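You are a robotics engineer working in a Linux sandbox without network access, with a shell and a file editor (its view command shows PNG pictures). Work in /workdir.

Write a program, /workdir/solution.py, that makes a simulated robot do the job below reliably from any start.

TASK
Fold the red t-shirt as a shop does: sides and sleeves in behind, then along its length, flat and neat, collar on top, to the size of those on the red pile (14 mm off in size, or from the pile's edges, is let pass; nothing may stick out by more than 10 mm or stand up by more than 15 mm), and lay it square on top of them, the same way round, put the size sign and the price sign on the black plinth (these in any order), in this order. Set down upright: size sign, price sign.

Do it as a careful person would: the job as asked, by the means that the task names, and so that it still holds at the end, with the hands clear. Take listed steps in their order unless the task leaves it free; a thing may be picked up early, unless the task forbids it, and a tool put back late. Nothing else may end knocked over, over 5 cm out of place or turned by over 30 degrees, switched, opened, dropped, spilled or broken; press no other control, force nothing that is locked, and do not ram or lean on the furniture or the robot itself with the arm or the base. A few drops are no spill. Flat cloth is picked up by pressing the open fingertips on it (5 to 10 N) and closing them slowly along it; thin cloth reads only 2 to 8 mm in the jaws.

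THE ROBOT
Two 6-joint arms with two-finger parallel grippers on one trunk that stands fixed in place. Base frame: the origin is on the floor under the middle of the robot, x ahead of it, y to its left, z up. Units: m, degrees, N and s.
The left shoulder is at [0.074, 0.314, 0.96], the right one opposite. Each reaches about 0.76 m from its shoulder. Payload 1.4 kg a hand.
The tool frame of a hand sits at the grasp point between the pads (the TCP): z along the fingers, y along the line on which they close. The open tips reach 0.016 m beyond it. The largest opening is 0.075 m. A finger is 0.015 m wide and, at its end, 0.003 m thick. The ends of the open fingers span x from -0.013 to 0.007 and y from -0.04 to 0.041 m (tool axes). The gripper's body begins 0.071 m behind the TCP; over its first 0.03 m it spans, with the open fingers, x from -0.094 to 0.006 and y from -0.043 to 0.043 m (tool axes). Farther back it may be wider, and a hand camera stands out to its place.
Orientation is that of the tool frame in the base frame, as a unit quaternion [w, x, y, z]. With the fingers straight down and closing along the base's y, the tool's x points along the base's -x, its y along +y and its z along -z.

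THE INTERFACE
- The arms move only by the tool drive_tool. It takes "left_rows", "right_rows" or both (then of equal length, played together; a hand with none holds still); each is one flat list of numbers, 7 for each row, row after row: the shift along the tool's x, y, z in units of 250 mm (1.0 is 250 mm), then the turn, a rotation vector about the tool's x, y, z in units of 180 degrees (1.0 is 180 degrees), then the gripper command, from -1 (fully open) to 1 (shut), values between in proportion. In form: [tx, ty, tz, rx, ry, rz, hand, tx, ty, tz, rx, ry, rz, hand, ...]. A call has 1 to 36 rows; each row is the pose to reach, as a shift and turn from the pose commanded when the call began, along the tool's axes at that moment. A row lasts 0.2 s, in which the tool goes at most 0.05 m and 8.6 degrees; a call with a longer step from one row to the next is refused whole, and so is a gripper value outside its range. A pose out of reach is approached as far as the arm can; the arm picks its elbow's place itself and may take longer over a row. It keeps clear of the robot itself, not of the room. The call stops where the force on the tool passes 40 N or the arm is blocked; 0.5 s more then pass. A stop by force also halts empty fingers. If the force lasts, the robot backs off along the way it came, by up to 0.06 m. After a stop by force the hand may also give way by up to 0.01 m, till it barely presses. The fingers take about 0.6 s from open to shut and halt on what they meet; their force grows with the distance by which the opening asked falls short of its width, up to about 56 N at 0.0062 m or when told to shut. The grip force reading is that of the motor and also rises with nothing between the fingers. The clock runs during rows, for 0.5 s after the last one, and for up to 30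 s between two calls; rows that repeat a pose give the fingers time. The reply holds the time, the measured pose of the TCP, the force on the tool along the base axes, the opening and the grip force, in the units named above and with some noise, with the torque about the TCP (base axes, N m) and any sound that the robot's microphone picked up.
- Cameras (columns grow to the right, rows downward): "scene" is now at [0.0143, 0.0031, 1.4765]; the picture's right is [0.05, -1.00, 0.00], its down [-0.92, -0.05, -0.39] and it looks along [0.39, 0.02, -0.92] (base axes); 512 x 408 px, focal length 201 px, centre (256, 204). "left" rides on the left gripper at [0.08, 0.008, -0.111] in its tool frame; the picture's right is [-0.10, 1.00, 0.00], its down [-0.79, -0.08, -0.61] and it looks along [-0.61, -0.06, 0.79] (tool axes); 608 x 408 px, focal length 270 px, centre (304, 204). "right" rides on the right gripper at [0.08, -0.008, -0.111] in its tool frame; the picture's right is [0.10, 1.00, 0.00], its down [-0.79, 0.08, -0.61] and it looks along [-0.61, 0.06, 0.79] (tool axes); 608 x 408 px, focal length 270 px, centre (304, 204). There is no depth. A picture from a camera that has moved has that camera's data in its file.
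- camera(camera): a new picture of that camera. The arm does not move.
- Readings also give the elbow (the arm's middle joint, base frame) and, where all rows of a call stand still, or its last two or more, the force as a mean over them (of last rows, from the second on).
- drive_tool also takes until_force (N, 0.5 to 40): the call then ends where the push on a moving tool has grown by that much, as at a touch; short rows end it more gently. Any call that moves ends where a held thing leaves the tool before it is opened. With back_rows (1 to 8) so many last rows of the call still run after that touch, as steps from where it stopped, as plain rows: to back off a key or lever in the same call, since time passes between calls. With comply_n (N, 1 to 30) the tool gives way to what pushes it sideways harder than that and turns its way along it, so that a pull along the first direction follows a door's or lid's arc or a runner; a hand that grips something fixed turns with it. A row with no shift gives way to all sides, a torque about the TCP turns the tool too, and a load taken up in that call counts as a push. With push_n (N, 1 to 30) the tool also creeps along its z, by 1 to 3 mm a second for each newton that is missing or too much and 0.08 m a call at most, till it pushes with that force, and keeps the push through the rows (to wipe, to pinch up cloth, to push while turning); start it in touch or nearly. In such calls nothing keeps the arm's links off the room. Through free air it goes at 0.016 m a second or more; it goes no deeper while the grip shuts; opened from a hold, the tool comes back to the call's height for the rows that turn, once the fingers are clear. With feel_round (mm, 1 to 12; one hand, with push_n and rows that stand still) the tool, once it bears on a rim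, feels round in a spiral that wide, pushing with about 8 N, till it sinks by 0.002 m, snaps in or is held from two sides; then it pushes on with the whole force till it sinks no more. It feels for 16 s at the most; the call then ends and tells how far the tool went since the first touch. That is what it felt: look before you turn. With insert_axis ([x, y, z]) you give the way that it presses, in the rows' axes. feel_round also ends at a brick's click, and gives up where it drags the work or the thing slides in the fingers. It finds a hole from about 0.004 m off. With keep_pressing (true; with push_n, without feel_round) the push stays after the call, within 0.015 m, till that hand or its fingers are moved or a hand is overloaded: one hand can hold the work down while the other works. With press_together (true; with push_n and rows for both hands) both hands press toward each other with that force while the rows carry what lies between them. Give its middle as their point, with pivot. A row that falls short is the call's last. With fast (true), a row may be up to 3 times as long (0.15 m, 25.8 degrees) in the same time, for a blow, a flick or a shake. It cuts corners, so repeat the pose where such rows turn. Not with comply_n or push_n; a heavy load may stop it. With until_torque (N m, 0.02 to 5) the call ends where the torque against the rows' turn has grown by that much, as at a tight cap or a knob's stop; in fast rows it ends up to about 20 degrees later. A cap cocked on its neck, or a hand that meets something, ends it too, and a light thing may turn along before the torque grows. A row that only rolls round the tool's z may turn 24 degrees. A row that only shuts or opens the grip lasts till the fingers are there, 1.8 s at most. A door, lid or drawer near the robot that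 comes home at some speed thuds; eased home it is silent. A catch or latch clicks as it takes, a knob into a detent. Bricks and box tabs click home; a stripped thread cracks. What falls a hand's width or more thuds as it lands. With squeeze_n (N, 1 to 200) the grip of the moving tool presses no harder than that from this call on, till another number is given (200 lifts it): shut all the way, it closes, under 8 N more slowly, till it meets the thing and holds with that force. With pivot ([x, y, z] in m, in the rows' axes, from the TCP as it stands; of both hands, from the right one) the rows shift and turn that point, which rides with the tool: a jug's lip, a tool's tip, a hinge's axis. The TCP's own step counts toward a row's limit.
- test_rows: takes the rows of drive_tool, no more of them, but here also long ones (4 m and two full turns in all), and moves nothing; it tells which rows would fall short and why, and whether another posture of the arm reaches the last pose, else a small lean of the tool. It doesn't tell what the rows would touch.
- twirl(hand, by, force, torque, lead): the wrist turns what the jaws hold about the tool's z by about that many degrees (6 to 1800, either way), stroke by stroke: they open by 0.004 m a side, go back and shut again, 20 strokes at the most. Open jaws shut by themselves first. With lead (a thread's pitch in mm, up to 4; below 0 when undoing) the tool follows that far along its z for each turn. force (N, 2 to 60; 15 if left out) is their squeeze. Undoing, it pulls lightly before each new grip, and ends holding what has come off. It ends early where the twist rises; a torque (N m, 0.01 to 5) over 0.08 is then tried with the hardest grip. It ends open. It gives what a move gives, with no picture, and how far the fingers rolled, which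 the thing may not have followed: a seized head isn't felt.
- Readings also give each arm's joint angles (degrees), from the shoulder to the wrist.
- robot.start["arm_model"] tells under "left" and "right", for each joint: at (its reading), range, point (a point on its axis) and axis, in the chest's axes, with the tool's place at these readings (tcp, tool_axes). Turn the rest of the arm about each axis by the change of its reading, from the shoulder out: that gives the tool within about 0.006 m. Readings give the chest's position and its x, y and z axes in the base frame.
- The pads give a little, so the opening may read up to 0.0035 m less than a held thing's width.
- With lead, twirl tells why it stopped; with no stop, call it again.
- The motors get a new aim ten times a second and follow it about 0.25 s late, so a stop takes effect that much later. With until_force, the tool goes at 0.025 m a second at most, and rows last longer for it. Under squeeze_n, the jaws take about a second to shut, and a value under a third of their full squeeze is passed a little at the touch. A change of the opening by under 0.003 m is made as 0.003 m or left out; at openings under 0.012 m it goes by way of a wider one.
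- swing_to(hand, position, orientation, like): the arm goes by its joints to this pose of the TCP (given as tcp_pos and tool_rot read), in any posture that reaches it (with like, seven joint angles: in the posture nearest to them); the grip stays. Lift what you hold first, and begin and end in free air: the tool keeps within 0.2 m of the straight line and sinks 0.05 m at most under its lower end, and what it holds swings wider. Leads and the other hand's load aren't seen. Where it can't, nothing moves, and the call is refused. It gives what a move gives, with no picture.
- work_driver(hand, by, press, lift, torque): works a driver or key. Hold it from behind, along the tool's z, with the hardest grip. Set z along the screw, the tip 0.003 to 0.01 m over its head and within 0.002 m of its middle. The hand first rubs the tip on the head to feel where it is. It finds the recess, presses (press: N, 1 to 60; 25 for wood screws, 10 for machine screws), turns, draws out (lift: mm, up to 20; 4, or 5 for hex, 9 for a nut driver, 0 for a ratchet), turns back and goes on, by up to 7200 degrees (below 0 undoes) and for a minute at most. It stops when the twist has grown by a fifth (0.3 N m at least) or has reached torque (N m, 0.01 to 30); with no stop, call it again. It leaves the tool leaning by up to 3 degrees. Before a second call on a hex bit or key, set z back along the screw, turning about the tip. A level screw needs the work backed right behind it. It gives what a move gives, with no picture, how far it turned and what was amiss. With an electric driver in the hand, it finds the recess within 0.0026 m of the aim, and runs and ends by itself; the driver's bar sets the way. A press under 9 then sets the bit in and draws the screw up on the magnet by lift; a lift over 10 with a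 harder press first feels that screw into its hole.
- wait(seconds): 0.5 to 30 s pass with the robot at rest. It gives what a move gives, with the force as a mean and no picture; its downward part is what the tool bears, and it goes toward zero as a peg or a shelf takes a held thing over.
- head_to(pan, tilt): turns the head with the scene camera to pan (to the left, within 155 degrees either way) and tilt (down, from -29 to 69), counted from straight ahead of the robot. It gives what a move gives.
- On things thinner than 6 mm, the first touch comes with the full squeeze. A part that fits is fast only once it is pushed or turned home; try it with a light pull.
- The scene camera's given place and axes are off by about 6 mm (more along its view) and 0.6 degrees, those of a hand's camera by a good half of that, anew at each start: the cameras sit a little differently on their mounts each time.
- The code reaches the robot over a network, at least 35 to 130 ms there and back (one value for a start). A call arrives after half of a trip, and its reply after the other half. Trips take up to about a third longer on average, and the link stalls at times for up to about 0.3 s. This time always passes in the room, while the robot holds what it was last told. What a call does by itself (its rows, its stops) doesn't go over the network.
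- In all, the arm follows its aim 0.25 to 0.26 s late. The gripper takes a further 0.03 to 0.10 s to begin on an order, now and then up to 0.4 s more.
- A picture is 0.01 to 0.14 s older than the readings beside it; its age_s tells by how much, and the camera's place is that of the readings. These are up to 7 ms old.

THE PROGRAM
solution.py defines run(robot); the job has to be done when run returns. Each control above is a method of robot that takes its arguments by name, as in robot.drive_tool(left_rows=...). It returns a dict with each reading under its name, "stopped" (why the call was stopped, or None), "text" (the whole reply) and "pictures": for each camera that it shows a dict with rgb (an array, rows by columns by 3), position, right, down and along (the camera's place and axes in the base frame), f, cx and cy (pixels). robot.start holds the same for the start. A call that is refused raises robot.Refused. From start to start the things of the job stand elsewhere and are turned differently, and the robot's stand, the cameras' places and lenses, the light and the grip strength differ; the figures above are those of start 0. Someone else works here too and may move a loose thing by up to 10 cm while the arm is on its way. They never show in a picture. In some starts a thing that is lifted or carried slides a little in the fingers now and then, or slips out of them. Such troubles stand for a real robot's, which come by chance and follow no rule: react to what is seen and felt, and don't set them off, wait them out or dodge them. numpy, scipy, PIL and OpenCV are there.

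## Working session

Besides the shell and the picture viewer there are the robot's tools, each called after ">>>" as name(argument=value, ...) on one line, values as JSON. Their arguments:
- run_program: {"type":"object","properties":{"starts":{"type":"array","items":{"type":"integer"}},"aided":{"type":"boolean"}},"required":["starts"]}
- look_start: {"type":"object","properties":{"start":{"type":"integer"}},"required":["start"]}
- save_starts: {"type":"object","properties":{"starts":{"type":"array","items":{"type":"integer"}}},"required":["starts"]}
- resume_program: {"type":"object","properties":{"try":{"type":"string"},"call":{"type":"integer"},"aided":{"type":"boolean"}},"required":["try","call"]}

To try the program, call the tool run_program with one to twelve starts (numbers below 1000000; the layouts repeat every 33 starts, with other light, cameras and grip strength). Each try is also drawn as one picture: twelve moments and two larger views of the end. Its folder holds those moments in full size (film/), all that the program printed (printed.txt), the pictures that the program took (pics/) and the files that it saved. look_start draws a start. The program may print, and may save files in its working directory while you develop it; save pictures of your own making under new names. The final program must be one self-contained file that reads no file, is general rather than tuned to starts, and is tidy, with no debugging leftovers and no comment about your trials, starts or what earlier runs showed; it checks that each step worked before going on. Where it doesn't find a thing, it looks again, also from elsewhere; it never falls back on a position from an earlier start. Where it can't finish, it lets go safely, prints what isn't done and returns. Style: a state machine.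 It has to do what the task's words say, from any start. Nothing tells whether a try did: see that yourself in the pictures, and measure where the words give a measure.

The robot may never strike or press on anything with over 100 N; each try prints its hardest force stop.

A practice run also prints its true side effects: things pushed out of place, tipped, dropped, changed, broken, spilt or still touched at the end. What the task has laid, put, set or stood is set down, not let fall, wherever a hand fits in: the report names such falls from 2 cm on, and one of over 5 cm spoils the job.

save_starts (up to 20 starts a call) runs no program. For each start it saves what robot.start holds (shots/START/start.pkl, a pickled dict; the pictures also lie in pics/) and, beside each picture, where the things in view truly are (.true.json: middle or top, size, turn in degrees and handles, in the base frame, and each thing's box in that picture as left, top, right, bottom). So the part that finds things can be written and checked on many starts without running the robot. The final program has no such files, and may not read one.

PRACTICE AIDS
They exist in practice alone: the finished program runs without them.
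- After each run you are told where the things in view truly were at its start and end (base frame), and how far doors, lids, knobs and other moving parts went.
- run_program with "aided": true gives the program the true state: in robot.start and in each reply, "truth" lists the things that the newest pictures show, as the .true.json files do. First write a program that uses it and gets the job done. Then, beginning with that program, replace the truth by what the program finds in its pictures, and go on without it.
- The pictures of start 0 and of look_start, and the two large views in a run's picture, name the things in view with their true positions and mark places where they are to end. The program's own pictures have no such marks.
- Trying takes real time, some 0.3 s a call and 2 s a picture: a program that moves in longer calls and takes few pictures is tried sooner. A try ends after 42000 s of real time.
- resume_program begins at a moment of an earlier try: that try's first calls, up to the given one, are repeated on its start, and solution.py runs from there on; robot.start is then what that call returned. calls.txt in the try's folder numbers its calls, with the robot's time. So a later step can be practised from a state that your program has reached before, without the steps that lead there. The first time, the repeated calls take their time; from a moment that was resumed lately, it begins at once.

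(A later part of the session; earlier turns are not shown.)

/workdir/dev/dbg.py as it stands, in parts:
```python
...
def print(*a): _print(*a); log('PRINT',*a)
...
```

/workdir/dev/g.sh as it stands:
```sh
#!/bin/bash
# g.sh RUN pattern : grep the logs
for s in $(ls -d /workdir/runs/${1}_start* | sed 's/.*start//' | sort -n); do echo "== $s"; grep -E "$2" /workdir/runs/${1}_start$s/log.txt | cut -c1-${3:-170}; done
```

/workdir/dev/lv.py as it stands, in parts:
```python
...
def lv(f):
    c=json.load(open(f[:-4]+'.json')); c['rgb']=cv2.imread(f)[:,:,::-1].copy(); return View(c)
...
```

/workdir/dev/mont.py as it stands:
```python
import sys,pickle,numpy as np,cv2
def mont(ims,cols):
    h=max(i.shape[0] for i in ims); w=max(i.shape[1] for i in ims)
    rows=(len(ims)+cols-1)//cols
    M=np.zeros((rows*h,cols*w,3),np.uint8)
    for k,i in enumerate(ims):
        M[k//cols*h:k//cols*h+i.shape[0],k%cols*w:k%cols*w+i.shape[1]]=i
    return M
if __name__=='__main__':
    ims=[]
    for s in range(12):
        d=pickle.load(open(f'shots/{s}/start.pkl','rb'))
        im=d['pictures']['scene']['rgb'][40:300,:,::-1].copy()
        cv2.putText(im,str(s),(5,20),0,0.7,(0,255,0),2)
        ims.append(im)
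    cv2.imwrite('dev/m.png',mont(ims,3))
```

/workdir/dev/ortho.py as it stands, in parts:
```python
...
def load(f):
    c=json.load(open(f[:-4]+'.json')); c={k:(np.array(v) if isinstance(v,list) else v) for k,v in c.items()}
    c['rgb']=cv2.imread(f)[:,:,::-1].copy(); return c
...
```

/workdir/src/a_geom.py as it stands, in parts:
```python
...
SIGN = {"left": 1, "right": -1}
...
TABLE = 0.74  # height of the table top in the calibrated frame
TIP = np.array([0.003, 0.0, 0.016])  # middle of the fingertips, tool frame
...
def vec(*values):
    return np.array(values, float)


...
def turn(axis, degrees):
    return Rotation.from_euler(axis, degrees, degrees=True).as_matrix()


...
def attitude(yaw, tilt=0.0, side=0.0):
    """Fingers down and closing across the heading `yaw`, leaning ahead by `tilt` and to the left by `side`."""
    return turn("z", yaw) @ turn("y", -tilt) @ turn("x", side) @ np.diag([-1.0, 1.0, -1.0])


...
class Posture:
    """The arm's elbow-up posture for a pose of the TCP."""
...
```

View /workdir/dev/m.png

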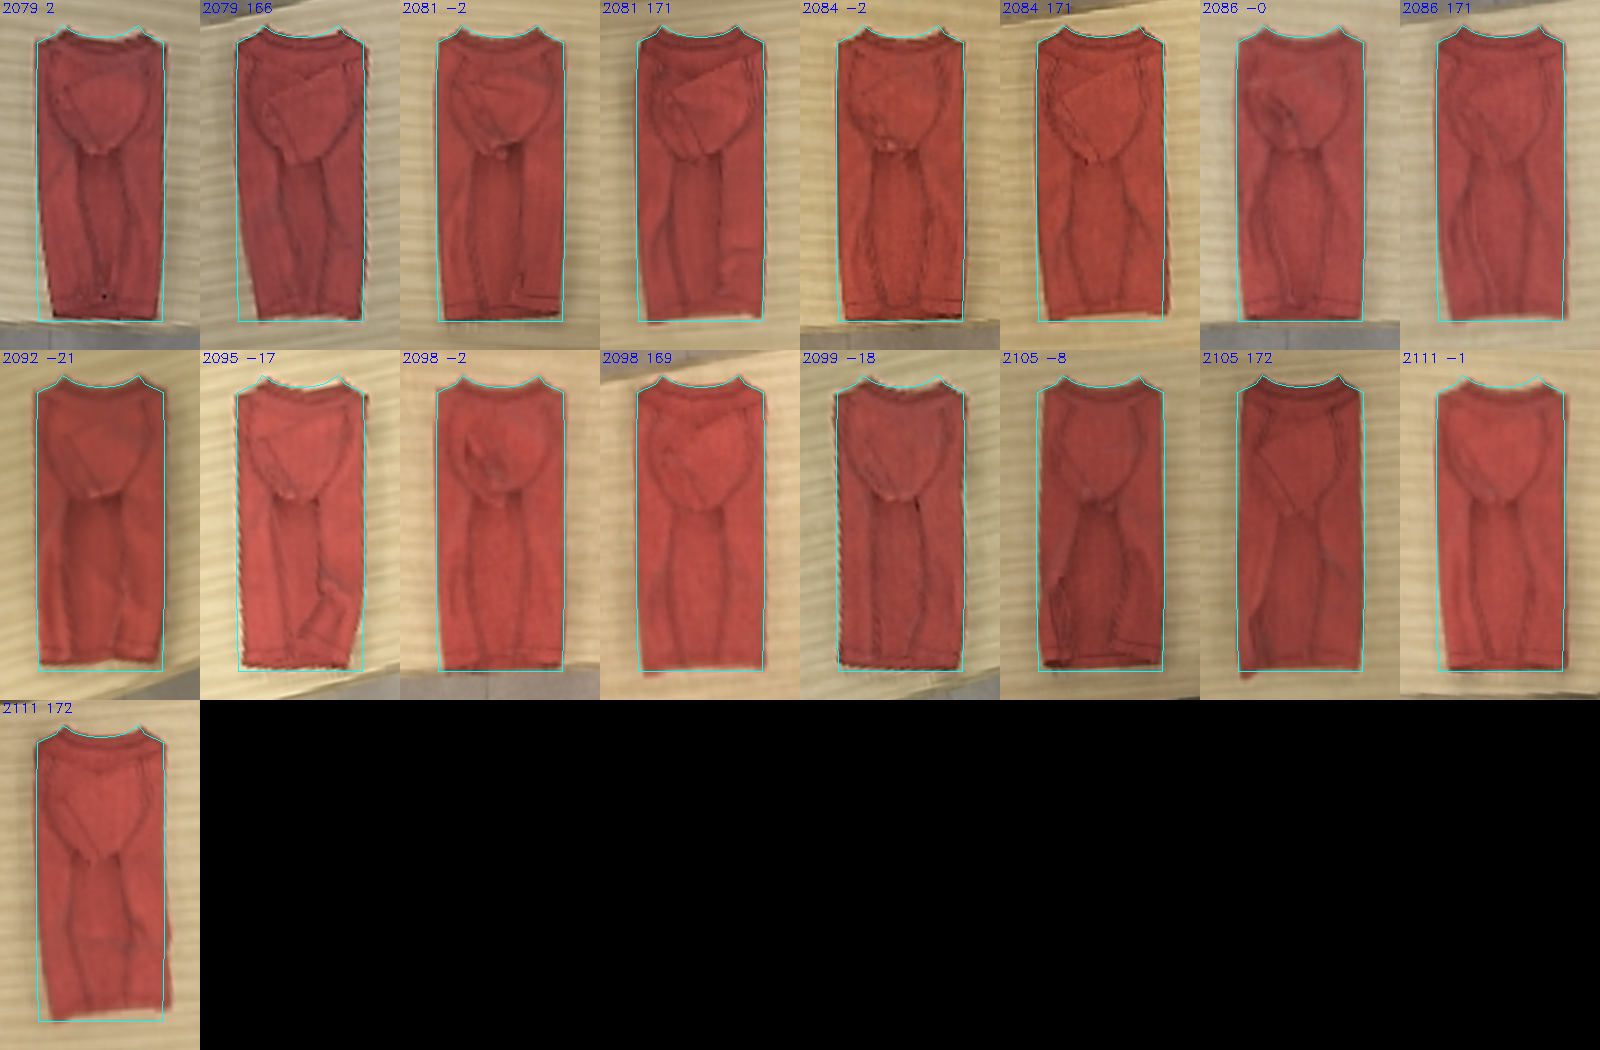

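```bash
cd /workdir; cat dev/h34.py | head -30; python3 dev/h34.py 050 pk,laid 4 0.7; dev/g.sh 050 'MEAS|package|TRUE (fold_length|line_up) shirt' 200; diff old/src049/e_cloth.py src/e_cloth.py
```

```text
exec(open('/workdir/dev/lv.py').read())
import re
# h34 RUN names cols res [starts]
ims=[]; box=CORNERS*(0.089,0.0815); names=sys.argv[2].split(','); res=float(sys.argv[4])/1000
for d in sorted(glob.glob('runs/%s_start*/'%sys.argv[1])):
    n=d.split('start')[-1][:-1]
    if len(sys.argv)>5 and n not in sys.argv[5:]: continue
    L=open(d+'log.txt').read()
    for name in names:
        if name.endswith('side'):
            for f in glob.glob(d+'v*_%s_?.png'%name): k=int(0.26/res); ims.append(cv2.resize(cv2.imread(f)[:300,150:450],(k,k),interpolation=cv2.INTER_AREA))
            continue
        for m in re.findall(r'pic (v\d+_%stop_\w)\nMEAS \w+ \((\S+) (\S+) (\S+)\)'%name,L):
            F=Frame((float(m[1]),float(m[2])),float(m[3])); im=ortho(lv(d+m[0]+'.png'),F,0.012 if name.startswith('pk') else 0.052,res=res,polys=[box]); cv2.putText(im,n+' '+name,(2,12),0,0.45,(255,0,0),1); ims.append(im)
show(ims,int(sys.argv[3]))
== 2079
  TRUE fold_length shirt [0.521, 0.023, 0.747] top 0.766 own [[0.688, 0.0, 0.752], [0.672, -0.014, 0.752]] neck [0.37, 0.065, 0.742]
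  TRUE fold_length shirt [0.521, 0.023, 0.747] top 0.766 own [[0.688, 0.0, 0.752], [0.672, -0.014, 0.752]] neck [0.37, 0.065, 0.742]
  TRUE fold_length shirt [0.521, 0.023, 0.747] top 0.766 own [[0.688, 0.0, 0.752], [0.672, -0.014, 0.752]] neck [0.37, 0.065, 0.742]
  TRUE fold_length shirt [0.521, 0.023, 0.747] top 0.766 own [[0.688, 0.0, 0.752], [0.672, -0.014, 0.752]] neck [0.37, 0.065, 0.742]
== 2081
  TRUE fold_length shirt [0.519, -0.007, 0.753] top 0.78 own [[0.582, -0.013, 0.748], [0.592, -0.047, 0.751]] neck [0.593, -0.033, 0.747]
  package (0.5333 -0.0128 -9.1) want (0.5123 -0.0131 -9.1) size [169. 161.]
  TRUE line_up shirt [0.391, 0.074, 0.753] top 0.773 own [[0.454, 0.079, 0.748], [0.469, 0.046, 0.752]] neck [0.467, 0.062, 0.746]
  package (0.4051 0.0708 -0.4) want (0.4000 0.0700 0.0) size [165. 162.]
  TRUE line_up shirt [0.391, 0.074, 0.753] top 0.773 own [[0.454, 0.079, 0.748], [0.469, 0.046, 0.752]] neck [0.467, 0.062, 0.746]
MEAS pk (0.4051 0.0708 -0.4) u [-90. 122.] v [-116.   81.] size [[212. 197.]]
  package (0.4051 0.0708 -0.4) want (0.4051 0.0708 -0.4) size [165. 162.]
MEAS laid (0.4993 -0.1214 10.3) u [-102.   77.] v [-97.  86.] size [[178. 184.]]
MEAS final (0.5234 -0.3385 -6.2) u [-101.   76.] v [-87.  91.] size [[177. 178.]]
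== 2084
  TRUE fold_length shirt [0.523, -0.003, 0.753] top 0.779 own [[0.593, 0.009, 0.749], [0.59, -0.032, 0.752]] neck [0.604, -0.017, 0.754]
  package (0.5350 -0.0025 -8.8) want (0.5126 -0.0047 -8.8) size [174. 167.]
  TRUE line_up shirt [0.392, 0.071, 0.752] top 0.779 own [[0.46, 0.093, 0.749], [0.463, 0.052, 0.752]] neck [0.477, 0.07, 0.752]
  package (0.4039 0.0727 0.0) want (0.4000 0.0700 0.0) size [173. 166.]
  TRUE line_up shirt [0.392, 0.071, 0.752] top 0.779 own [[0.46, 0.093, 0.749], [0.463, 0.052, 0.752]] neck [0.477, 0.07, 0.752]
MEAS pk (0.4039 0.0727 0.0) u [-91. 123.] v [-125.   83.] size [[214. 207.]]
  package (0.4040 0.0728 -0.2) want (0.4039 0.0727 0.0) size [173. 166.]
MEAS laid (0.5626 -0.1214 8.4) u [-125.   58.] v [-124.   68.] size [[183. 192.]]
== 2086
  TRUE fold_length shirt [0.524, -0.006, 0.754] top 0.776 own [[0.599, 0.005, 0.749], [0.591, -0.032, 0.755]] neck [0.603, -0.023, 0.751]
  package (0.5343 -0.0058 -10.1) want (0.5125 -0.0082 -8.7) size [167. 163.]
  TRUE line_up shirt [0.397, 0.069, 0.753] top 0.775 own [[0.47, 0.092, 0.749], [0.468, 0.054, 0.752]] neck [0.483, 0.064, 0.753]
  package (0.4068 0.0714 -0.5) want (0.4000 0.0700 0.0) size [167. 164.]
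  TRUE line_up shirt [0.397, 0.069, 0.753] top 0.775 own [[0.47, 0.092, 0.749], [0.468, 0.054, 0.752]] neck [0.483, 0.064, 0.753]
MEAS pk (0.4068 0.0714 -0.5) u [-93. 123.] v [-124.   80.] size [[216. 204.]]
  package (0.4067 0.0715 -0.6) want (0.4068 0.0714 -0.5) size [169. 165.]
MEAS pk (0.4067 0.0715 -0.6) u [-51. 124.] v [-123.   -5.] size [[175. 119.]]
MEAS pk (0.4067 0.0715 -0.6) u [-51. 123.] v [-124.   -5.] size [[174. 119.]]
MEAS pk (0.4067 0.0715 -0.6) u [-51. 123.] v [-123.   -4.] size [[174. 119.]]
MEAS laid (0.5463 -0.1229 6.1) u [-124.   58.] v [-74. 123.] size [[182. 197.]]
== 2092
== 2095
== 2098
  TRUE fold_length shirt [0.535, 0.001, 0.753] top 0.783 own [[0.612, 0.009, 0.749], [0.608, -0.033, 0.751]] neck [0.604, -0.019, 0.746]
  package (0.5321 -0.0024 -9.0) want (0.5139 -0.0024 -10.9) size [172. 167.]
  TRUE line_up shirt [0.407, 0.073, 0.752] top 0.778 own [[0.482, 0.093, 0.749], [0.486, 0.049, 0.751]] neck [0.479, 0.064, 0.746]
  package (0.4004 0.0726 3.6) want (0.4000 0.0700 0.0) size [166. 169.]
  TRUE line_up shirt [0.407, 0.073, 0.752] top 0.778 own [[0.482, 0.093, 0.749], [0.486, 0.049, 0.751]] neck [0.479, 0.064, 0.746]
MEAS pk (0.4004 0.0726 3.6) u [-86. 122.] v [-124.   85.] size [[208. 209.]]
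  package (0.4011 0.0718 2.0) want (0.4004 0.0726 3.6) size [166. 167.]
MEAS laid (0.5029 -0.1203 -0.3) u [-102.   82.] v [-85.  89.] size [[184. 174.]]
MEAS final (0.5478 -0.4607 -56.3) u [-111.   82.] v [-95.  78.] size [[193. 173.]]
== 2099
== 2105
  TRUE fold_length shirt [0.523, -0.013, 0.753] top 0.78 own [[0.586, -0.009, 0.749], [0.586, -0.067, 0.754]] neck [0.608, -0.023, 0.744]
  package (0.5372 -0.0153 -9.6) want (0.5120 -0.0077 -8.0) size [171. 167.]
  TRUE line_up shirt [0.392, 0.072, 0.753] top 0.777 own [[0.454, 0.087, 0.749], [0.463, 0.03, 0.751]] neck [0.478, 0.078, 0.742]
  package (0.4056 0.0734 0.5) want (0.4000 0.0700 0.0) size [167. 166.]
  TRUE line_up shirt [0.392, 0.072, 0.753] top 0.777 own [[0.454, 0.087, 0.749], [0.463, 0.03, 0.751]] neck [0.478, 0.078, 0.742]
MEAS pk (0.4056 0.0734 0.5) u [-95.  96.] v [-124.   82.] size [[191. 206.]]
  package (0.4058 0.0729 -0.1) want (0.4056 0.0734 0.5) size [168. 167.]
    pinch(arms, {hand: (package.at(u + LAY_OPENING - 0.004, SIGN[hand] * v), -package.axes[:, 0],
                        pose(hand, package, u + 0.02, v, 0.05)[1]) for hand in HANDS}, LAY_OPENING)
MEAS pk (0.4058 0.0729 -0.1) u [-98.  94.] v [-124.   81.] size [[193. 206.]]
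  package (0.4005 0.0727 4.1) want (0.4058 0.0729 -0.1) size [170. 166.]
MEAS laid (0.4471 -0.1209 7.1) u [-112.   83.] v [-82. 124.] size [[196. 206.]]
MEAS final (0.4424 -0.4792 -40.5) u [-99.  79.] v [-80. 123.] size [[178. 203.]]
== 2111
  TRUE fold_length shirt [0.516, 0.051, 0.753] top 0.777 own [[0.587, 0.062, 0.749], [0.582, 0.019, 0.749]] neck [0.603, 0.046, 0.746]
  package (0.5347 0.0417 -7.2) want (0.5122 0.0414 -8.3) size [169. 162.]
  TRUE line_up shirt [0.386, 0.075, 0.752] top 0.774 own [[0.456, 0.095, 0.749], [0.456, 0.052, 0.749]] neck [0.473, 0.081, 0.747]
  package (0.4036 0.0687 0.0) want (0.4000 0.0700 0.0) size [167. 162.]
  TRUE line_up shirt [0.386, 0.075, 0.752] top 0.774 own [[0.456, 0.095, 0.749], [0.456, 0.052, 0.749]] neck [0.473, 0.081, 0.747]
MEAS pk (0.4036 0.0687 0.0) u [-93. 123.] v [-116.   80.] size [[216. 196.]]
  package (0.4035 0.0686 -0.1) want (0.4036 0.0687 0.0) size [167. 163.]
MEAS laid (0.4885 -0.1230 7.2) u [-124.   77.] v [-78. 124.] size [[201. 203.]]
MEAS final (0.5107 -0.2394 6.8) u [-124.   76.] v [-81. 125.] size [[200. 205.]]
64c64
<     if not arms.follow({hand: path[1:] for hand, path in paths.items()}, speed=0.07):
---
>     if not (arms.follow({hand: path[1:] for hand, path in paths.items()}, speed=0.07) and arms.catch_up(holds)):
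72c72
< CORNER_FOLD = {"left": 0.081, "right": 0.076}  # how far from the shirt's middle the side folds are laid
---
> CORNER_FOLD = {"left": 0.078, "right": 0.072}  # how far from the shirt's middle the side folds are laid
75c75
< LENGTH_FOLD, COLLAR_LEAD = 0.176, -0.006  # where the cross fold is laid, and how far short the shoulders are set down
---
> LENGTH_FOLD = 0.167  # how far from the hem the cross fold is laid
150,153c150,152
<     middle, beyond = start.towards(end, 0.5), end.moved(0, 0, 6)
<     press_and_drag(arms, {"left": (0.115, 0.02, -15), "right": (-0.115, -0.02, -60)}, start.way_to(middle))
<     press_and_drag(arms, {"left": (0.115, -0.025, -122), "right": (-0.107, 0.025, -165)},
<                    middle.way_to(beyond) + [end])
---
>     middle = start.towards(end, 0.5)
>     press_and_drag(arms, {"left": (0.115, 0.02, -15), "right": (-0.115, -0.045, -60)}, start.way_to(middle))
>     press_and_drag(arms, {"left": (0.115, 0, -122), "right": (-0.11, -0.04, -165)}, middle.way_to(end))
187c186
<         tip = strip.at(u + (2 * (LENGTH_FOLD - u) + COLLAR_LEAD) * over, v, height)
---
>         tip = strip.at(u + 2 * (LENGTH_FOLD - u) * over, v, height)
208c207
<     if not arms.follow({hand: path[1:]}, speed=0.07):
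---
>     if not (arms.follow({hand: path[1:]}, speed=0.07) and arms.catch_up([hand])):
227c226
<         paths[hand] += [pose(hand, pile, u + 0.005 + back, v + 0.002, PILE_TOP + z) for back, z in LAY_PATH]
---
>         paths[hand] += [pose(hand, pile, u + 0.008 + back, v + 0.002, PILE_TOP + z) for back, z in LAY_PATH]
```

View /workdir/dev/m.png

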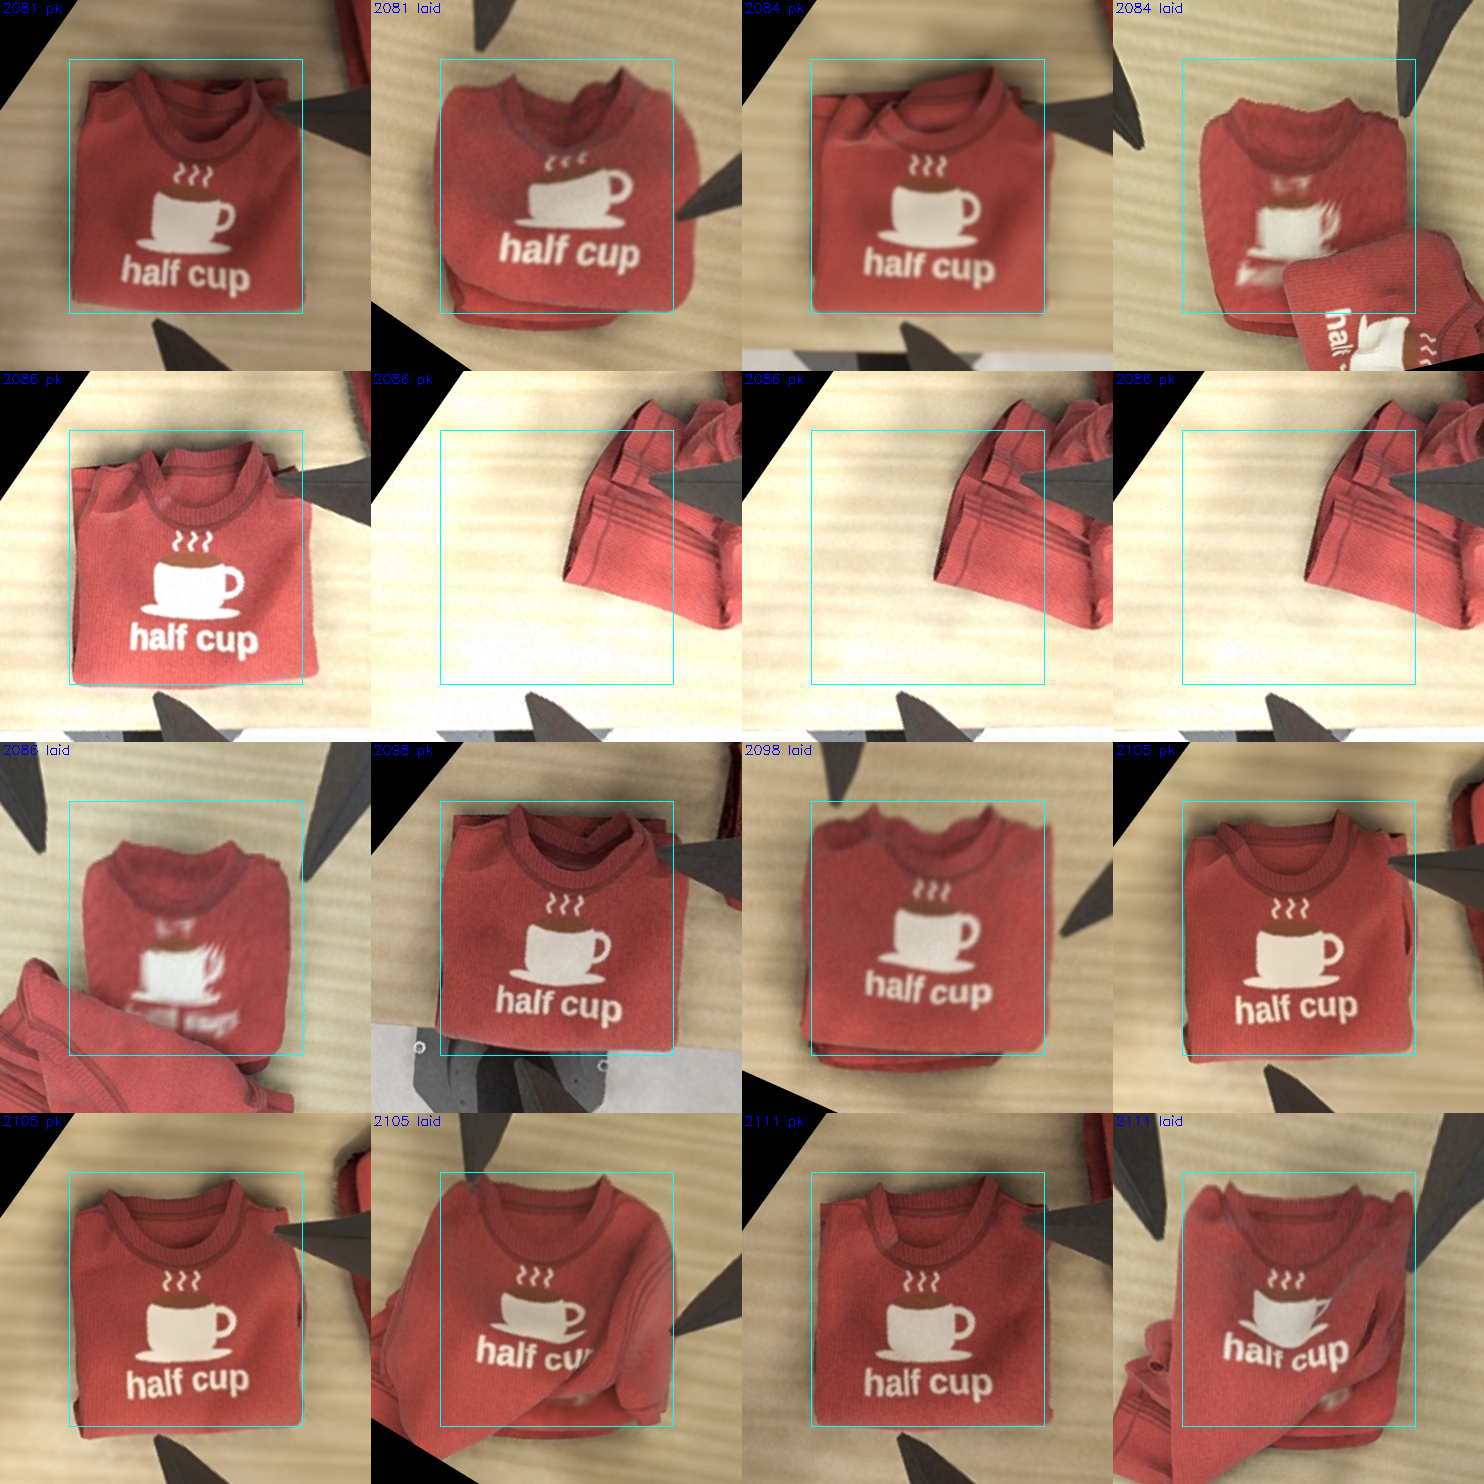

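```bash
cd /workdir; for s in 2081 2098 2084 2086 2105 2111; do echo == $s; awk '/STATE stack/{f=1} /STATE return_pile/{f=0} f' runs/050_start$s/log.txt | awk '/package \(/{g=1} g' | grep -E '^  #' | sed -n 5,22p | awk '{print}' | sed -E 's/ gf=.*wall=[0-9]+//; s/z=\[[^]]*\] //' | cut -c1-150; done
```

```text
== 2081
  #171 t=367.7 l n=2 tip=[473.7 125.2   4.4] d=[ 0. -1.  5.] F=[-3.8, 1.8, 9.6] w=35.8   
  #171 t=367.7 r n=2 tip=[470.9  13.8   4.8] d=[-2. -1.  6.] F=[-8.2, -4.4, 10.0] w=36.5   
  #172 t=368.6 l n=1 tip=[473.6 125.1   4.5] d=[ 0. -1.  6.] F=[1.2, 2.0, 9.7] w=35.8   
  #172 t=368.6 r n=1 tip=[470.7  14.    4.6] d=[-2. -0.  7.] F=[-0.7, -0.7, 10.7] w=36.5   
  #173 t=370.5 l n=6 tip=[463.3 121.9   5.6] d=[ 8. -4.  7.] F=[4.7, 0.9, 5.6] w=1.6   
  #173 t=370.5 r n=6 tip=[461.6  18.2   5. ] d=[7. 3. 7.] F=[3.6, -0.3, 10.1] w=3.2   
  #174 t=376.3 l n=26 tip=[397.3 -82.4 221.3] d=[ 1. -1.  1.] F=[-6.4, 5.7, -3.8] w=1.3   
  #174 t=376.3 r n=26 tip=[ 416.7 -196.   220. ] d=[ 1. -0. -0.] F=[-4.7, 0.0, -2.2] w=2.9   
  #175 t=380.4 l n=17 tip=[554.1 -52.9  58.7] d=[ 0. -0.  1.] F=[-5.9, 2.8, 0.9] w=1.3   
  #175 t=380.4 r n=17 tip=[ 571.2 -168.1   58.7] d=[-2. -1.  1.] F=[-12.4, -0.7, 0.7] w=2.9   
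  #176 t=381.7 l n=2 tip=[555.2 -53.1  58.7] d=[ 1. -0.  1.] F=[-5.9, 3.6, -0.7] w=30.4   
  #176 t=381.7 r n=2 tip=[ 571.6 -167.7   56.8] d=[-2. -1. -1.] F=[6.5, 0.6, 0.7] w=29.8   
  #177 t=383.1 l n=4 tip=[583.4 -46.1  63.5] d=[ 0.  1. -0.] F=[-10.3, 4.3, 0.3] w=30.4   
  #177 t=383.1 r n=4 tip=[ 602.2 -162.    64.2] d=[-1. -0.  0.] F=[-11.8, -0.9, 0.2] w=29.8   
  #178 t=384.4 l n=3 tip=[583.9 -46.  140.4] d=[ 1.  1. -0.] F=[10.6, -4.8, 0.7] w=30.4   
  #178 t=384.4 r n=3 tip=[ 602.3 -162.2  138.5] d=[-1. -1. -1.] F=[-7.1, -0.6, -2.1] w=29.8   
  #179 t=390.6 l n=27 tip=[191.2 576.2 231.2] d=[ 1.  1. -1.] F=[2.9, 3.8, 2.3] w=30.4   
  #180 t=397.2 r n=30 tip=[ 184.6 -579.7  231.5] d=[ 0. -1. -1.] F=[2.1, -3.1, 1.1] w=29.8   
== 2098
  #219 t=472.9 l n=2 tip=[467.6 128.1   5. ] d=[ 1. -2.  6.] F=[-3.1, 1.6, 10.1] w=35.9   
  #219 t=472.9 r n=2 tip=[470.1  20.4   5.6] d=[-1.  2.  7.] F=[2.5, 0.8, 12.3] w=36.5   
  #220 t=474.8 l n=6 tip=[459.2 125.    5.6] d=[10. -4.  7.] F=[4.1, 0.5, 4.2] w=3.8   
  #220 t=474.8 r n=6 tip=[460.8  22.9   6.8] d=[7. 5. 8.] F=[4.8, 0.3, 7.8] w=3.8   
  #221 t=480.8 l n=26 tip=[410.4 -59.7 219.2] d=[-1.  2. -1.] F=[-8.5, 5.4, -3.8] w=3.5   
  #221 t=480.8 r n=26 tip=[ 408.3 -178.6  220.9] d=[-0. -1.  1.] F=[4.0, 1.2, 2.4] w=3.5   
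  #222 t=484.8 l n=17 tip=[570.8 -62.1  59.9] d=[-0.  1.  2.] F=[8.3, -4.2, -0.3] w=3.5   
  #222 t=484.8 r n=17 tip=[ 568.8 -177.7   60.2] d=[0. 1. 2.] F=[-12.1, -0.6, 0.5] w=3.5   
  #223 t=486.1 l n=2 tip=[571.8 -62.1  59.4] d=[1. 1. 1.] F=[-4.5, 0.9, -0.6] w=29.7   
  #223 t=486.1 r n=2 tip=[ 569.9 -177.5   59.1] d=[1. 1. 1.] F=[-7.2, -0.6, -0.3] w=29.7   
  #224 t=487.7 l n=4 tip=[600.1 -61.3  63.9] d=[-1.  1. -0.] F=[-11.0, 5.4, -0.2] w=29.7   
  #224 t=487.7 r n=4 tip=[ 597.5 -179.1   62.7] d=[-1. -0. -1.] F=[-0.7, 0.6, 0.2] w=29.7   
  #225 t=489.2 l n=3 tip=[601.8 -63.1 140.5] d=[ 1. -0.  0.] F=[13.1, -6.9, 0.2] w=29.7   
  #225 t=489.2 r n=3 tip=[ 598.6 -180.9  140.7] d=[ 0. -2. -1.] F=[0.0, 0.4, -0.4] w=29.7   
  #226 t=495.7 l n=29 tip=[185.  563.6 231.9] d=[ 2.  1. -1.] F=[3.1, 6.9, 2.5] w=29.7   
  #227 t=502.0 r n=28 tip=[ 179.4 -560.5  236. ] d=[ 0. -0.  0.] F=[2.1, -4.0, 1.2] w=29.7   
== 2084
  #183 t=380.4 l n=2 tip=[471.3 126.7   6.2] d=[-1. -2.  7.] F=[-2.3, 1.4, 10.2] w=36.0   
  #183 t=380.4 r n=2 tip=[470.4  19.6   4.7] d=[-1.  3.  6.] F=[-3.0, -2.1, 9.4] w=35.8   
  #184 t=381.2 l n=1 tip=[471.2 126.6   6.4] d=[-1. -2.  6.] F=[1.4, 2.2, 8.6] w=36.0   
  #184 t=381.2 r n=1 tip=[470.3  19.6   4.4] d=[-1.  3.  7.] F=[-2.9, -1.4, 10.5] w=35.8   
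  #185 t=383.0 l n=6 tip=[460.7 123.6   7. ] d=[ 6. -5.  6.] F=[0.0, 2.4, 8.6] w=1.2   
  #185 t=383.0 r n=6 tip=[461.3  22.8   4.8] d=[8. 6. 7.] F=[3.8, 0.9, 8.5] w=3.2   
  #186 t=389.3 l n=28 tip=[457.6 -77.  219.7] d=[-2.  1. -0.] F=[-0.3, 1.0, 1.1] w=0.0   
  #186 t=389.3 r n=28 tip=[ 478.9 -191.7  220. ] d=[1. 1. 0.] F=[-2.1, -1.0, -1.1] w=3.2   
  #187 t=390.4 r n=7 tip=[ 479.4 -191.9  217.6] d=[  1.   1. 205.] F=[2.2, 0.5, 1.7] w=3.2 {'until_force': 8} ["stopped in row 1 (right hand): the for
  #188 t=391.7 r n=3 tip=[ 479.6 -191.1  217.9] d=[0. 1. 0.] F=[-3.8, -0.5, -1.0] w=33.2 {'squeeze_n': 200}  
  #189 t=392.5 r n=1 tip=[ 479.6 -191.1  217.9] d=[0. 1. 0.] F=[-4.5, 0.0, -1.9] w=33.2   
  #190 t=394.5 l n=3 tip=[458.6 -76.5 219.9] d=[-1.  1. -0.] F=[3.1, -3.0, 1.2] w=30.0 {'squeeze_n': 200}  
  #191 t=395.3 l n=1 tip=[458.6 -76.5 219.9] d=[-1.  1. -0.] F=[1.9, -1.9, 1.8] w=30.0   
  #192 t=401.7 r n=29 tip=[ 193.4 -581.2  231.2] d=[ 2. -2. -2.] F=[1.8, -0.4, 0.4] w=33.2   
  #193 t=407.6 l n=26 tip=[186.  574.5 228.7] d=[-0.  4. -3.] F=[1.9, 2.2, 1.6] w=30.0   
  #194 t=414.7 l n=32 tip=[417.9 100.6 178.2] d=[-2.  0. -2.] F=[1.8, -0.6, 1.4] w=74.6   
  #196 t=422.0 l n=32 tip=[184.5 572.4 229.3] d=[-2.  2. -3.] F=[2.6, 4.9, 1.8] w=74.6   
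  #204 t=428.9 r n=3 tip=[ 193.1 -581.1  230.9] d=[ 2. -2. -3.] F=[-0.5, 0.5, -0.3] w=63.2 {'squeeze_n': 200}  
== 2086
  #211 t=440.7 l n=2 tip=[475.1 125.5   5.4] d=[-0. -1.  6.] F=[0.1, 2.5, 13.2] w=36.3   
  #211 t=440.7 r n=2 tip=[473.9  15.7   3.8] d=[-0.  1.  5.] F=[6.1, 2.6, 6.4] w=36.3   
  #212 t=441.5 l n=1 tip=[475.3 125.5   5.9] d=[ 0. -1.  6.] F=[-4.1, 2.1, 10.0] w=36.3   
  #212 t=441.5 r n=1 tip=[473.3  16.    3. ] d=[-1.  1.  7.] F=[1.7, 0.4, 9.2] w=36.3   
  #213 t=443.3 l n=6 tip=[464.8 120.9   6.3] d=[ 7. -5.  7.] F=[4.0, 1.3, 8.8] w=2.8   
  #213 t=443.3 r n=6 tip=[462.8  18.6   3.4] d=[6. 3. 7.] F=[4.3, 1.1, 7.5] w=2.3   
  #214 t=449.4 l n=27 tip=[445.4 -75.6 219.8] d=[-1. -0. -0.] F=[-9.1, 7.2, -4.8] w=0.9   
  #214 t=449.4 r n=27 tip=[ 457.2 -191.   220.5] d=[-1. -0.  0.] F=[-7.2, -1.0, -3.0] w=2.3   
  #215 t=450.8 r n=7 tip=[ 456.9 -190.8  208.6] d=[ -1.   0. 196.] F=[0.0, -0.5, -1.0] w=2.3 {'until_force': 8} ["stopped in row 1 (right hand): the f
  #216 t=452.2 r n=3 tip=[ 457.3 -190.5  210.6] d=[0. 0. 2.] F=[-4.2, 0.0, -1.8] w=32.2 {'squeeze_n': 200}  
  #217 t=453.0 r n=1 tip=[ 457.3 -190.5  210.6] d=[0. 0. 2.] F=[-3.3, -0.5, -1.6] w=32.2   
  #218 t=454.3 l n=3 tip=[445.9 -75.2 220.7] d=[-0.  0.  1.] F=[-0.6, 0.3, -0.2] w=30.8 {'squeeze_n': 200}  
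  #219 t=455.1 l n=1 tip=[445.9 -75.2 220.7] d=[-0.  0.  1.] F=[-0.4, 0.7, -0.1] w=30.8   
  #220 t=461.6 r n=29 tip=[ 193.  -578.7  232. ] d=[ 3. -1. -2.] F=[1.6, -2.6, 1.5] w=32.2   
  #221 t=467.7 l n=27 tip=[191.2 567.2 232.2] d=[ 5.  2. -2.] F=[1.7, 4.1, 2.4] w=30.8   
  #222 t=475.0 l n=33 tip=[422.   98.7 180.1] d=[-1. -0. -0.] F=[-1.0, 1.2, -0.1] w=74.5   
  #224 t=482.5 l n=33 tip=[189.2 566.4 232.6] d=[ 3.  2. -2.] F=[1.3, 5.4, 1.9] w=74.5   
  #232 t=490.0 r n=3 tip=[ 192.7 -579.4  232.6] d=[ 3. -2. -1.] F=[0.4, -0.1, -0.5] w=62.3 {'squeeze_n': 200}  
== 2105
  #205 t=434.2 l n=2 tip=[473.7 128.    3.9] d=[-0. -1.  5.] F=[-1.7, 1.7, 9.4] w=36.1   
  #205 t=434.2 r n=2 tip=[473.9  17.4   4.9] d=[0. 1. 6.] F=[-6.7, -3.6, 7.0] w=35.7   
  #206 t=435.1 l n=1 tip=[473.6 127.4   3.5] d=[-0. -1.  5.] F=[-1.2, 3.3, 11.6] w=36.1   
  #206 t=435.1 r n=1 tip=[473.1  18.    4.9] d=[-1.  1.  8.] F=[5.3, 1.5, 7.6] w=35.7   
  #207 t=437.0 l n=6 tip=[462.7 123.6   4.2] d=[ 6. -5.  6.] F=[3.3, 2.3, 8.2] w=0.0   
  #207 t=437.0 r n=6 tip=[464.2  20.2   4.1] d=[8. 3. 6.] F=[4.6, 0.9, 6.1] w=2.3   
  #208 t=437.8 r n=1 tip=[464.2  20.2   4.1] d=[8. 3. 6.] F=[5.0, 0.8, 6.5] w=2.3 {'until_force': 8}  
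  #209 t=440.1 r n=3 tip=[468.5  22.5   6.7] d=[12.  6.  9.] F=[4.1, 1.7, 1.6] w=32.3 {'squeeze_n': 200}  
  #210 t=441.6 r n=4 tip=[456.4  16.4 110.5] d=[ 1. -0. -1.] F=[-4.1, -3.8, -2.2] w=32.3   
  #211 t=443.5 l n=3 tip=[466.  123.1   5.4] d=[ 9. -5.  7.] F=[-0.3, 1.1, 6.5] w=30.0 {'squeeze_n': 200}  
  #212 t=444.9 l n=4 tip=[454.5 128.3 112.6] d=[-1. -0. -1.] F=[-1.9, 0.4, -2.0] w=30.0   
  #213 t=451.1 r n=27 tip=[ 191.6 -572.3  233.4] d=[ 1. -1.  0.] F=[2.5, -3.8, 0.3] w=32.3   
  #214 t=457.3 l n=27 tip=[180.9 574.8 229.9] d=[ 1.  1. -1.] F=[1.6, 1.6, -0.1] w=30.0   
  #215 t=464.6 l n=32 tip=[421.1 100.7 180. ] d=[-1.  0. -0.] F=[-3.9, 2.9, -2.1] w=74.5   
  #217 t=471.9 l n=32 tip=[179.5 574.8 230.2] d=[ 0.  1. -1.] F=[0.3, -0.5, -0.5] w=74.5   
  #219 t=479.0 l n=28 tip=[463.8 134.6  50.4] d=[-0.  1.  0.] F=[-6.5, 0.7, 1.0] w=35.7   
  #220 t=485.5 r n=28 tip=[473.9  22.7  52.3] d=[1. 1. 2.] F=[-2.7, -1.1, 2.4] w=36.5   
  #221 t=486.8 l n=3 tip=[465.  134.1   8.7] d=[1. 1. 1.] F=[2.0, 0.0, 0.7] w=35.7   
== 2111
  #163 t=337.2 l n=2 tip=[472.5 123.3   6.5] d=[ 1. -1.  7.] F=[-4.4, 2.0, 11.6] w=36.0   
  #163 t=337.2 r n=2 tip=[470.8  13.4   4.2] d=[-1.  1.  5.] F=[2.8, 0.5, 10.6] w=36.0   
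  #164 t=338.0 l n=1 tip=[472.6 123.4   6.9] d=[ 1. -1.  6.] F=[-2.3, 1.9, 9.6] w=36.0   
  #164 t=338.0 r n=1 tip=[470.9  13.6   3.7] d=[-0.  1.  7.] F=[-3.6, -2.6, 13.2] w=36.0   
  #165 t=339.8 l n=6 tip=[462.5 119.9   7.6] d=[ 9. -4.  6.] F=[2.1, 1.1, 6.8] w=2.4   
  #165 t=339.8 r n=6 tip=[460.2  16.4   4.4] d=[6. 4. 8.] F=[3.1, -0.5, 10.9] w=3.1   
  #166 t=345.6 l n=26 tip=[389.1 -75.9 219.4] d=[ 0.  1. -1.] F=[-5.5, 5.0, -3.1] w=2.0   
  #166 t=345.6 r n=26 tip=[ 399.4 -193.7  221.2] d=[-2. -1.  1.] F=[-4.3, -0.5, -1.3] w=2.7   
  #167 t=349.6 l n=17 tip=[546.8 -57.   57.6] d=[-1.  0. -0.] F=[-9.1, 4.4, 0.8] w=2.4   
  #167 t=349.6 r n=17 tip=[ 558.  -173.1   57.8] d=[-2. -1. -0.] F=[0.4, 0.3, 0.7] w=2.7   
  #168 t=351.3 l n=2 tip=[546.3 -57.3  58. ] d=[-1. -0.  0.] F=[0.9, -1.1, 0.5] w=30.3   
  #168 t=351.3 r n=2 tip=[ 558.  -172.1   57.5] d=[-2.  0. -1.] F=[-1.4, -0.7, 1.2] w=29.9   
  #169 t=352.6 l n=4 tip=[577.2 -52.7  63.4] d=[-0.  1. -1.] F=[-11.0, 4.4, 0.7] w=30.3   
  #169 t=352.6 r n=4 tip=[ 590.  -169.4   62.5] d=[ 0. -1. -1.] F=[9.4, 1.3, 0.1] w=29.9   
  #170 t=354.1 l n=3 tip=[579.6 -52.8 138.4] d=[ 2.  1. -2.] F=[13.5, -6.2, 0.2] w=30.3   
  #170 t=354.1 r n=3 tip=[ 589.8 -169.3  139.4] d=[-0. -1. -2.] F=[-0.4, -0.4, -2.4] w=29.9   
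  #171 t=360.1 l n=27 tip=[196.8 585.4 233.8] d=[ 3.  1. -1.] F=[2.2, 3.0, 1.1] w=30.3   
  #172 t=366.8 r n=30 tip=[ 185.1 -567.6  231.4] d=[-1.  0. -1.] F=[3.0, -4.4, 3.0] w=29.9   
```

```bash
cd /workdir; cat > dev/c.py <<'E'
# c.py RUN STATE : call numbers at which a state is first entered
import sys,glob,json,re
for d in sorted(glob.glob('/workdir/runs/%s_start*'%sys.argv[1])):
    s=[s for s in json.load(open(d+'/states.json')) if s['state']==sys.argv[2]]
    if s:
        L=open(d+'/calls.txt').read().split('\n'); print(d.split('/')[-1],s[0]['call'],s[0]['t'],[l[:40] for l in L if ('%.1f'%s[0]['t']) in l[:30]])
E
python3 dev/c.py 050 stack; head -5 runs/050_start2084/calls.txt; ls dev/*.py | tr '\n' ' '; grep -l "fold.*grip\|by the fold" dev/*.py; cat dev/lv.py; cat dev/v.py; ls old
```

```text
050_start2081 163 336.3 ['162 336.3 s drive_tool']
050_start2084 175 350.8 ['174 350.8 s drive_tool']
050_start2086 203 409.4 ['202 409.4 s drive_tool']
050_start2098 211 442.0 ['210 442.0 s drive_tool']
050_start2105 197 403.5 ['196 403.5 s drive_tool']
050_start2111 155 306.8 ['154 306.8 s drive_tool']
1 1.1 s wait
2 4.1 s drive_tool
3 8.1 s drive_tool
4 9.2 s head_to
5 9.2 s camera
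dev/c.py dev/cal.py dev/cal2.py dev/cal3.py dev/cal4.py dev/dbg.py dev/e1.py dev/e10.py dev/e11.py dev/e12.py dev/e13.py dev/e14.py dev/e15.py dev/e16.py dev/e17.py dev/e18.py dev/e19.py dev/e2.py dev/e20.py dev/e21.py dev/e22.py dev/e23.py dev/e24.py dev/e25.py dev/e26.py dev/e3.py dev/e4.py dev/e5.py dev/e6.py dev/e7.py dev/e8.py dev/e9.py dev/fake.py dev/fake2.py dev/h11.py dev/h12.py dev/h14.py dev/h15.py dev/h16.py dev/h17.py dev/h18.py dev/h19.py dev/h20.py dev/h21.py dev/h22.py dev/h23.py dev/h24.py dev/h25.py dev/h26.py dev/h27.py dev/h28.py dev/h29.py dev/h30.py dev/h31.py dev/h32.py dev/h33.py dev/h34.py dev/h35.py dev/h36.py dev/h9.py dev/handerr.py dev/kin.py dev/l2.py dev/lay.py dev/lib0.py dev/list.py dev/lv.py dev/mont.py dev/ortho.py dev/piles.py dev/t1.py dev/t2.py dev/t3.py dev/tips.py dev/tmpl.py dev/v.py import json,glob,os,sys
src=''.join(open(f).read() for f in sorted(glob.glob('/workdir/src/[a-x]_*.py')))
exec(src)
np.set_printoptions(precision=4,suppress=True,linewidth=170)
def lv(f):
    c=json.load(open(f[:-4]+'.json')); c['rgb']=cv2.imread(f)[:,:,::-1].copy(); return View(c)
def fr(F): return '(%.4f %.4f %.1f)'%(F.origin[0],F.origin[1],F.yaw)
def ortho(view,F,z,half=0.13,res=0.0007,pts=(),polys=()):
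    n=int(2*half/res); a=half-np.arange(n)*res; U,V=np.meshgrid(a,a,indexing='ij')
    P=F.origin+np.stack([U,V,np.full_like(U,z)],-1)@F.axes.T
    im=view.sample(view.rgb[:,:,::-1].copy(),P)
    px=lambda l:np.round((half-np.asarray(l)[...,::-1])/res).astype(np.int32)
    for p in polys: cv2.polylines(im,[px(p)],True,(255,255,0),1)
    for p in pts: cv2.circle(im,tuple(map(int,px(p))),1,(0,255,0),-1)
    return im
sys.path.insert(0,'/workdir/dev')
from mont import mont
def show(ims,cols): cv2.imwrite('/workdir/dev/m.png',mont(ims,cols))
import sys,cv2,numpy as np,glob
sys.path.insert(0,'/workdir/dev')
from mont import mont
# usage: v.py cols scale file[:x0,y0,x1,y1] ...
cols=int(sys.argv[1]);sc=float(sys.argv[2]);ims=[]
for a in sys.argv[3:]:
    f,*c=a.split(':')
    for g in sorted(glob.glob(f)):
        im=cv2.imread(g)
        if c:
            x0,y0,x1,y1=map(int,c[0].split(','));im=im[y0:y1,x0:x1]
        s=float(c[1]) if len(c)>1 else sc
        im=cv2.resize(im,None,fx=s,fy=s,interpolation=cv2.INTER_CUBIC if s>1 else cv2.INTER_AREA)
        cv2.putText(im,(g.split('/')[1].split('start')[-1]+' ' if g.startswith('runs') else '')+g.split('/')[-1][:-4],(3,14),0,0.5,(0,255,0),1)
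        ims.append(im)
cv2.imwrite('/workdir/dev/m.png',mont(ims,cols))
dbg_045.py
src046
src049
src050
src_045
```

```bash
cd /workdir; cat > /tmp/a.py <<'E'
exec(open('/workdir/dev/lv.py').read())
for x in (0.47,0.50,0.52):
  for h,y in (('left',0.126),('right',0.014)):
    for tilt in (15,25,36):
        print(x,h,tilt,[ '%d:%.0f/%.0f'%(l,*(1000*Posture(h,vec(x,y,TABLE+z)-(r:=turn('y',l)@attitude(-90*SIGN[h],tilt))@TIP,r).slack for z in (0,0.05))) for l in (0,5,10,15,20,30)])
E
python3 /tmp/a.py; grep -E "^  #(18[0-5])" runs/050_start2084/log.txt | cut -c1-130
```

```text
0.47 left 15 ['0:97/89', '5:76/68', '10:55/48', '15:34/28', '20:13/8', '30:-27/-30']
0.47 left 25 ['0:112/105', '5:91/83', '10:69/62', '15:48/42', '20:27/22', '30:-14/-17']
0.47 left 36 ['0:125/118', '5:104/97', '10:83/77', '15:62/56', '20:41/36', '30:1/-2']
0.47 right 15 ['0:31/24', '5:13/6', '10:-6/-12', '15:-25/-30', '20:-43/-48', '30:-80/-83']
0.47 right 25 ['0:57/51', '5:38/32', '10:19/13', '15:0/-5', '20:-19/-24', '30:-56/-60']
0.47 right 36 ['0:84/78', '5:65/60', '10:46/41', '15:28/23', '20:9/4', '30:-29/-32']
0.5 left 15 ['0:69/62', '5:48/41', '10:26/20', '15:5/-1', '20:-16/-21', '30:-56/-59']
0.5 left 25 ['0:83/76', '5:62/55', '10:40/34', '15:19/13', '20:-3/-7', '30:-43/-46']
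0.5 left 36 ['0:95/89', '5:74/68', '10:53/47', '15:32/27', '20:11/7', '30:-29/-32']
0.5 right 15 ['0:6/-0', '5:-13/-19', '10:-31/-37', '15:-50/-56', '20:-69/-74', '30:-107/-110']
0.5 right 25 ['0:31/25', '5:12/6', '10:-7/-13', '15:-27/-32', '20:-46/-51', '30:-84/-87']
0.5 right 36 ['0:57/51', '5:38/32', '10:19/14', '15:-1/-5', '20:-20/-24', '30:-58/-60']
0.52 left 15 ['0:50/43', '5:29/22', '10:7/1', '15:-14/-20', '20:-35/-40', '30:-75/-78']
0.52 left 25 ['0:64/57', '5:42/35', '10:20/14', '15:-1/-7', '20:-22/-27', '30:-63/-66']
0.52 left 36 ['0:75/69', '5:54/48', '10:33/27', '15:12/7', '20:-9/-13', '30:-49/-52']
0.52 right 15 ['0:-10/-17', '5:-29/-35', '10:-49/-54', '15:-68/-73', '20:-87/-92', '30:-124/-127']
0.52 right 25 ['0:14/8', '5:-5/-11', '10:-25/-31', '15:-45/-50', '20:-64/-69', '30:-103/-106']
0.52 right 36 ['0:38/33', '5:19/14', '10:-0/-5', '15:-19/-24', '20:-39/-43', '30:-77/-80']
  #180 t=372.2 l n=28 tip=[471.5 129.4  50.7] d=[-1.  1.  1.] z=[-0.   -0.59 -0.81] F=[6.2, -0.8, -1.9] w=36.0 gf=0.1 wall=1597   
  #181 t=378.3 r n=27 tip=[470.7  19.3  52.7] d=[-1.  3.  3.] z=[ 0.    0.42 -0.91] F=[5.6, 3.9, -0.8] w=35.8 gf=0.1 wall=1603   
  #182 t=379.5 l n=3 tip=[471.8 128.7  10.3] d=[-0.  0.  2.] z=[-0.   -0.59 -0.81] F=[-2.8, 1.1, 2.0] w=36.0 gf=0.0 wall=1610   
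  #182 t=379.5 r n=3 tip=[470.9  18.6   9.1] d=[-1.  2.  1.] z=[ 0.    0.42 -0.91] F=[-4.9, -2.7, 1.2] w=35.8 gf=0.2 wall=1610   
  #183 t=380.4 l n=2 tip=[471.3 126.7   6.2] d=[-1. -2.  7.] z=[-0.  -0.6 -0.8] F=[-2.3, 1.4, 10.2] w=36.0 gf=0.0 wall=1625   
  #183 t=380.4 r n=2 tip=[470.4  19.6   4.7] d=[-1.  3.  6.] z=[-0.    0.43 -0.9 ] F=[-3.0, -2.1, 9.4] w=35.8 gf=0.7 wall=1625   
  #184 t=381.2 l n=1 tip=[471.2 126.6   6.4] d=[-1. -2.  6.] z=[-0.  -0.6 -0.8] F=[1.4, 2.2, 8.6] w=36.0 gf=0.3 wall=1638   
  #184 t=381.2 r n=1 tip=[470.3  19.6   4.4] d=[-1.  3.  7.] z=[-0.01  0.43 -0.9 ] F=[-2.9, -1.4, 10.5] w=35.8 gf=0.7 wall=1638   
  #185 t=383.0 l n=6 tip=[460.7 123.6   7. ] d=[ 6. -5.  6.] z=[ 0.02 -0.61 -0.79] F=[0.0, 2.4, 8.6] w=1.2 gf=1.8 wall=1666   
  #185 t=383.0 r n=6 tip=[461.3  22.8   4.8] d=[8. 6. 7.] z=[ 0.02  0.45 -0.89] F=[3.8, 0.9, 8.5] w=3.2 gf=24.0 wall=1666   
```

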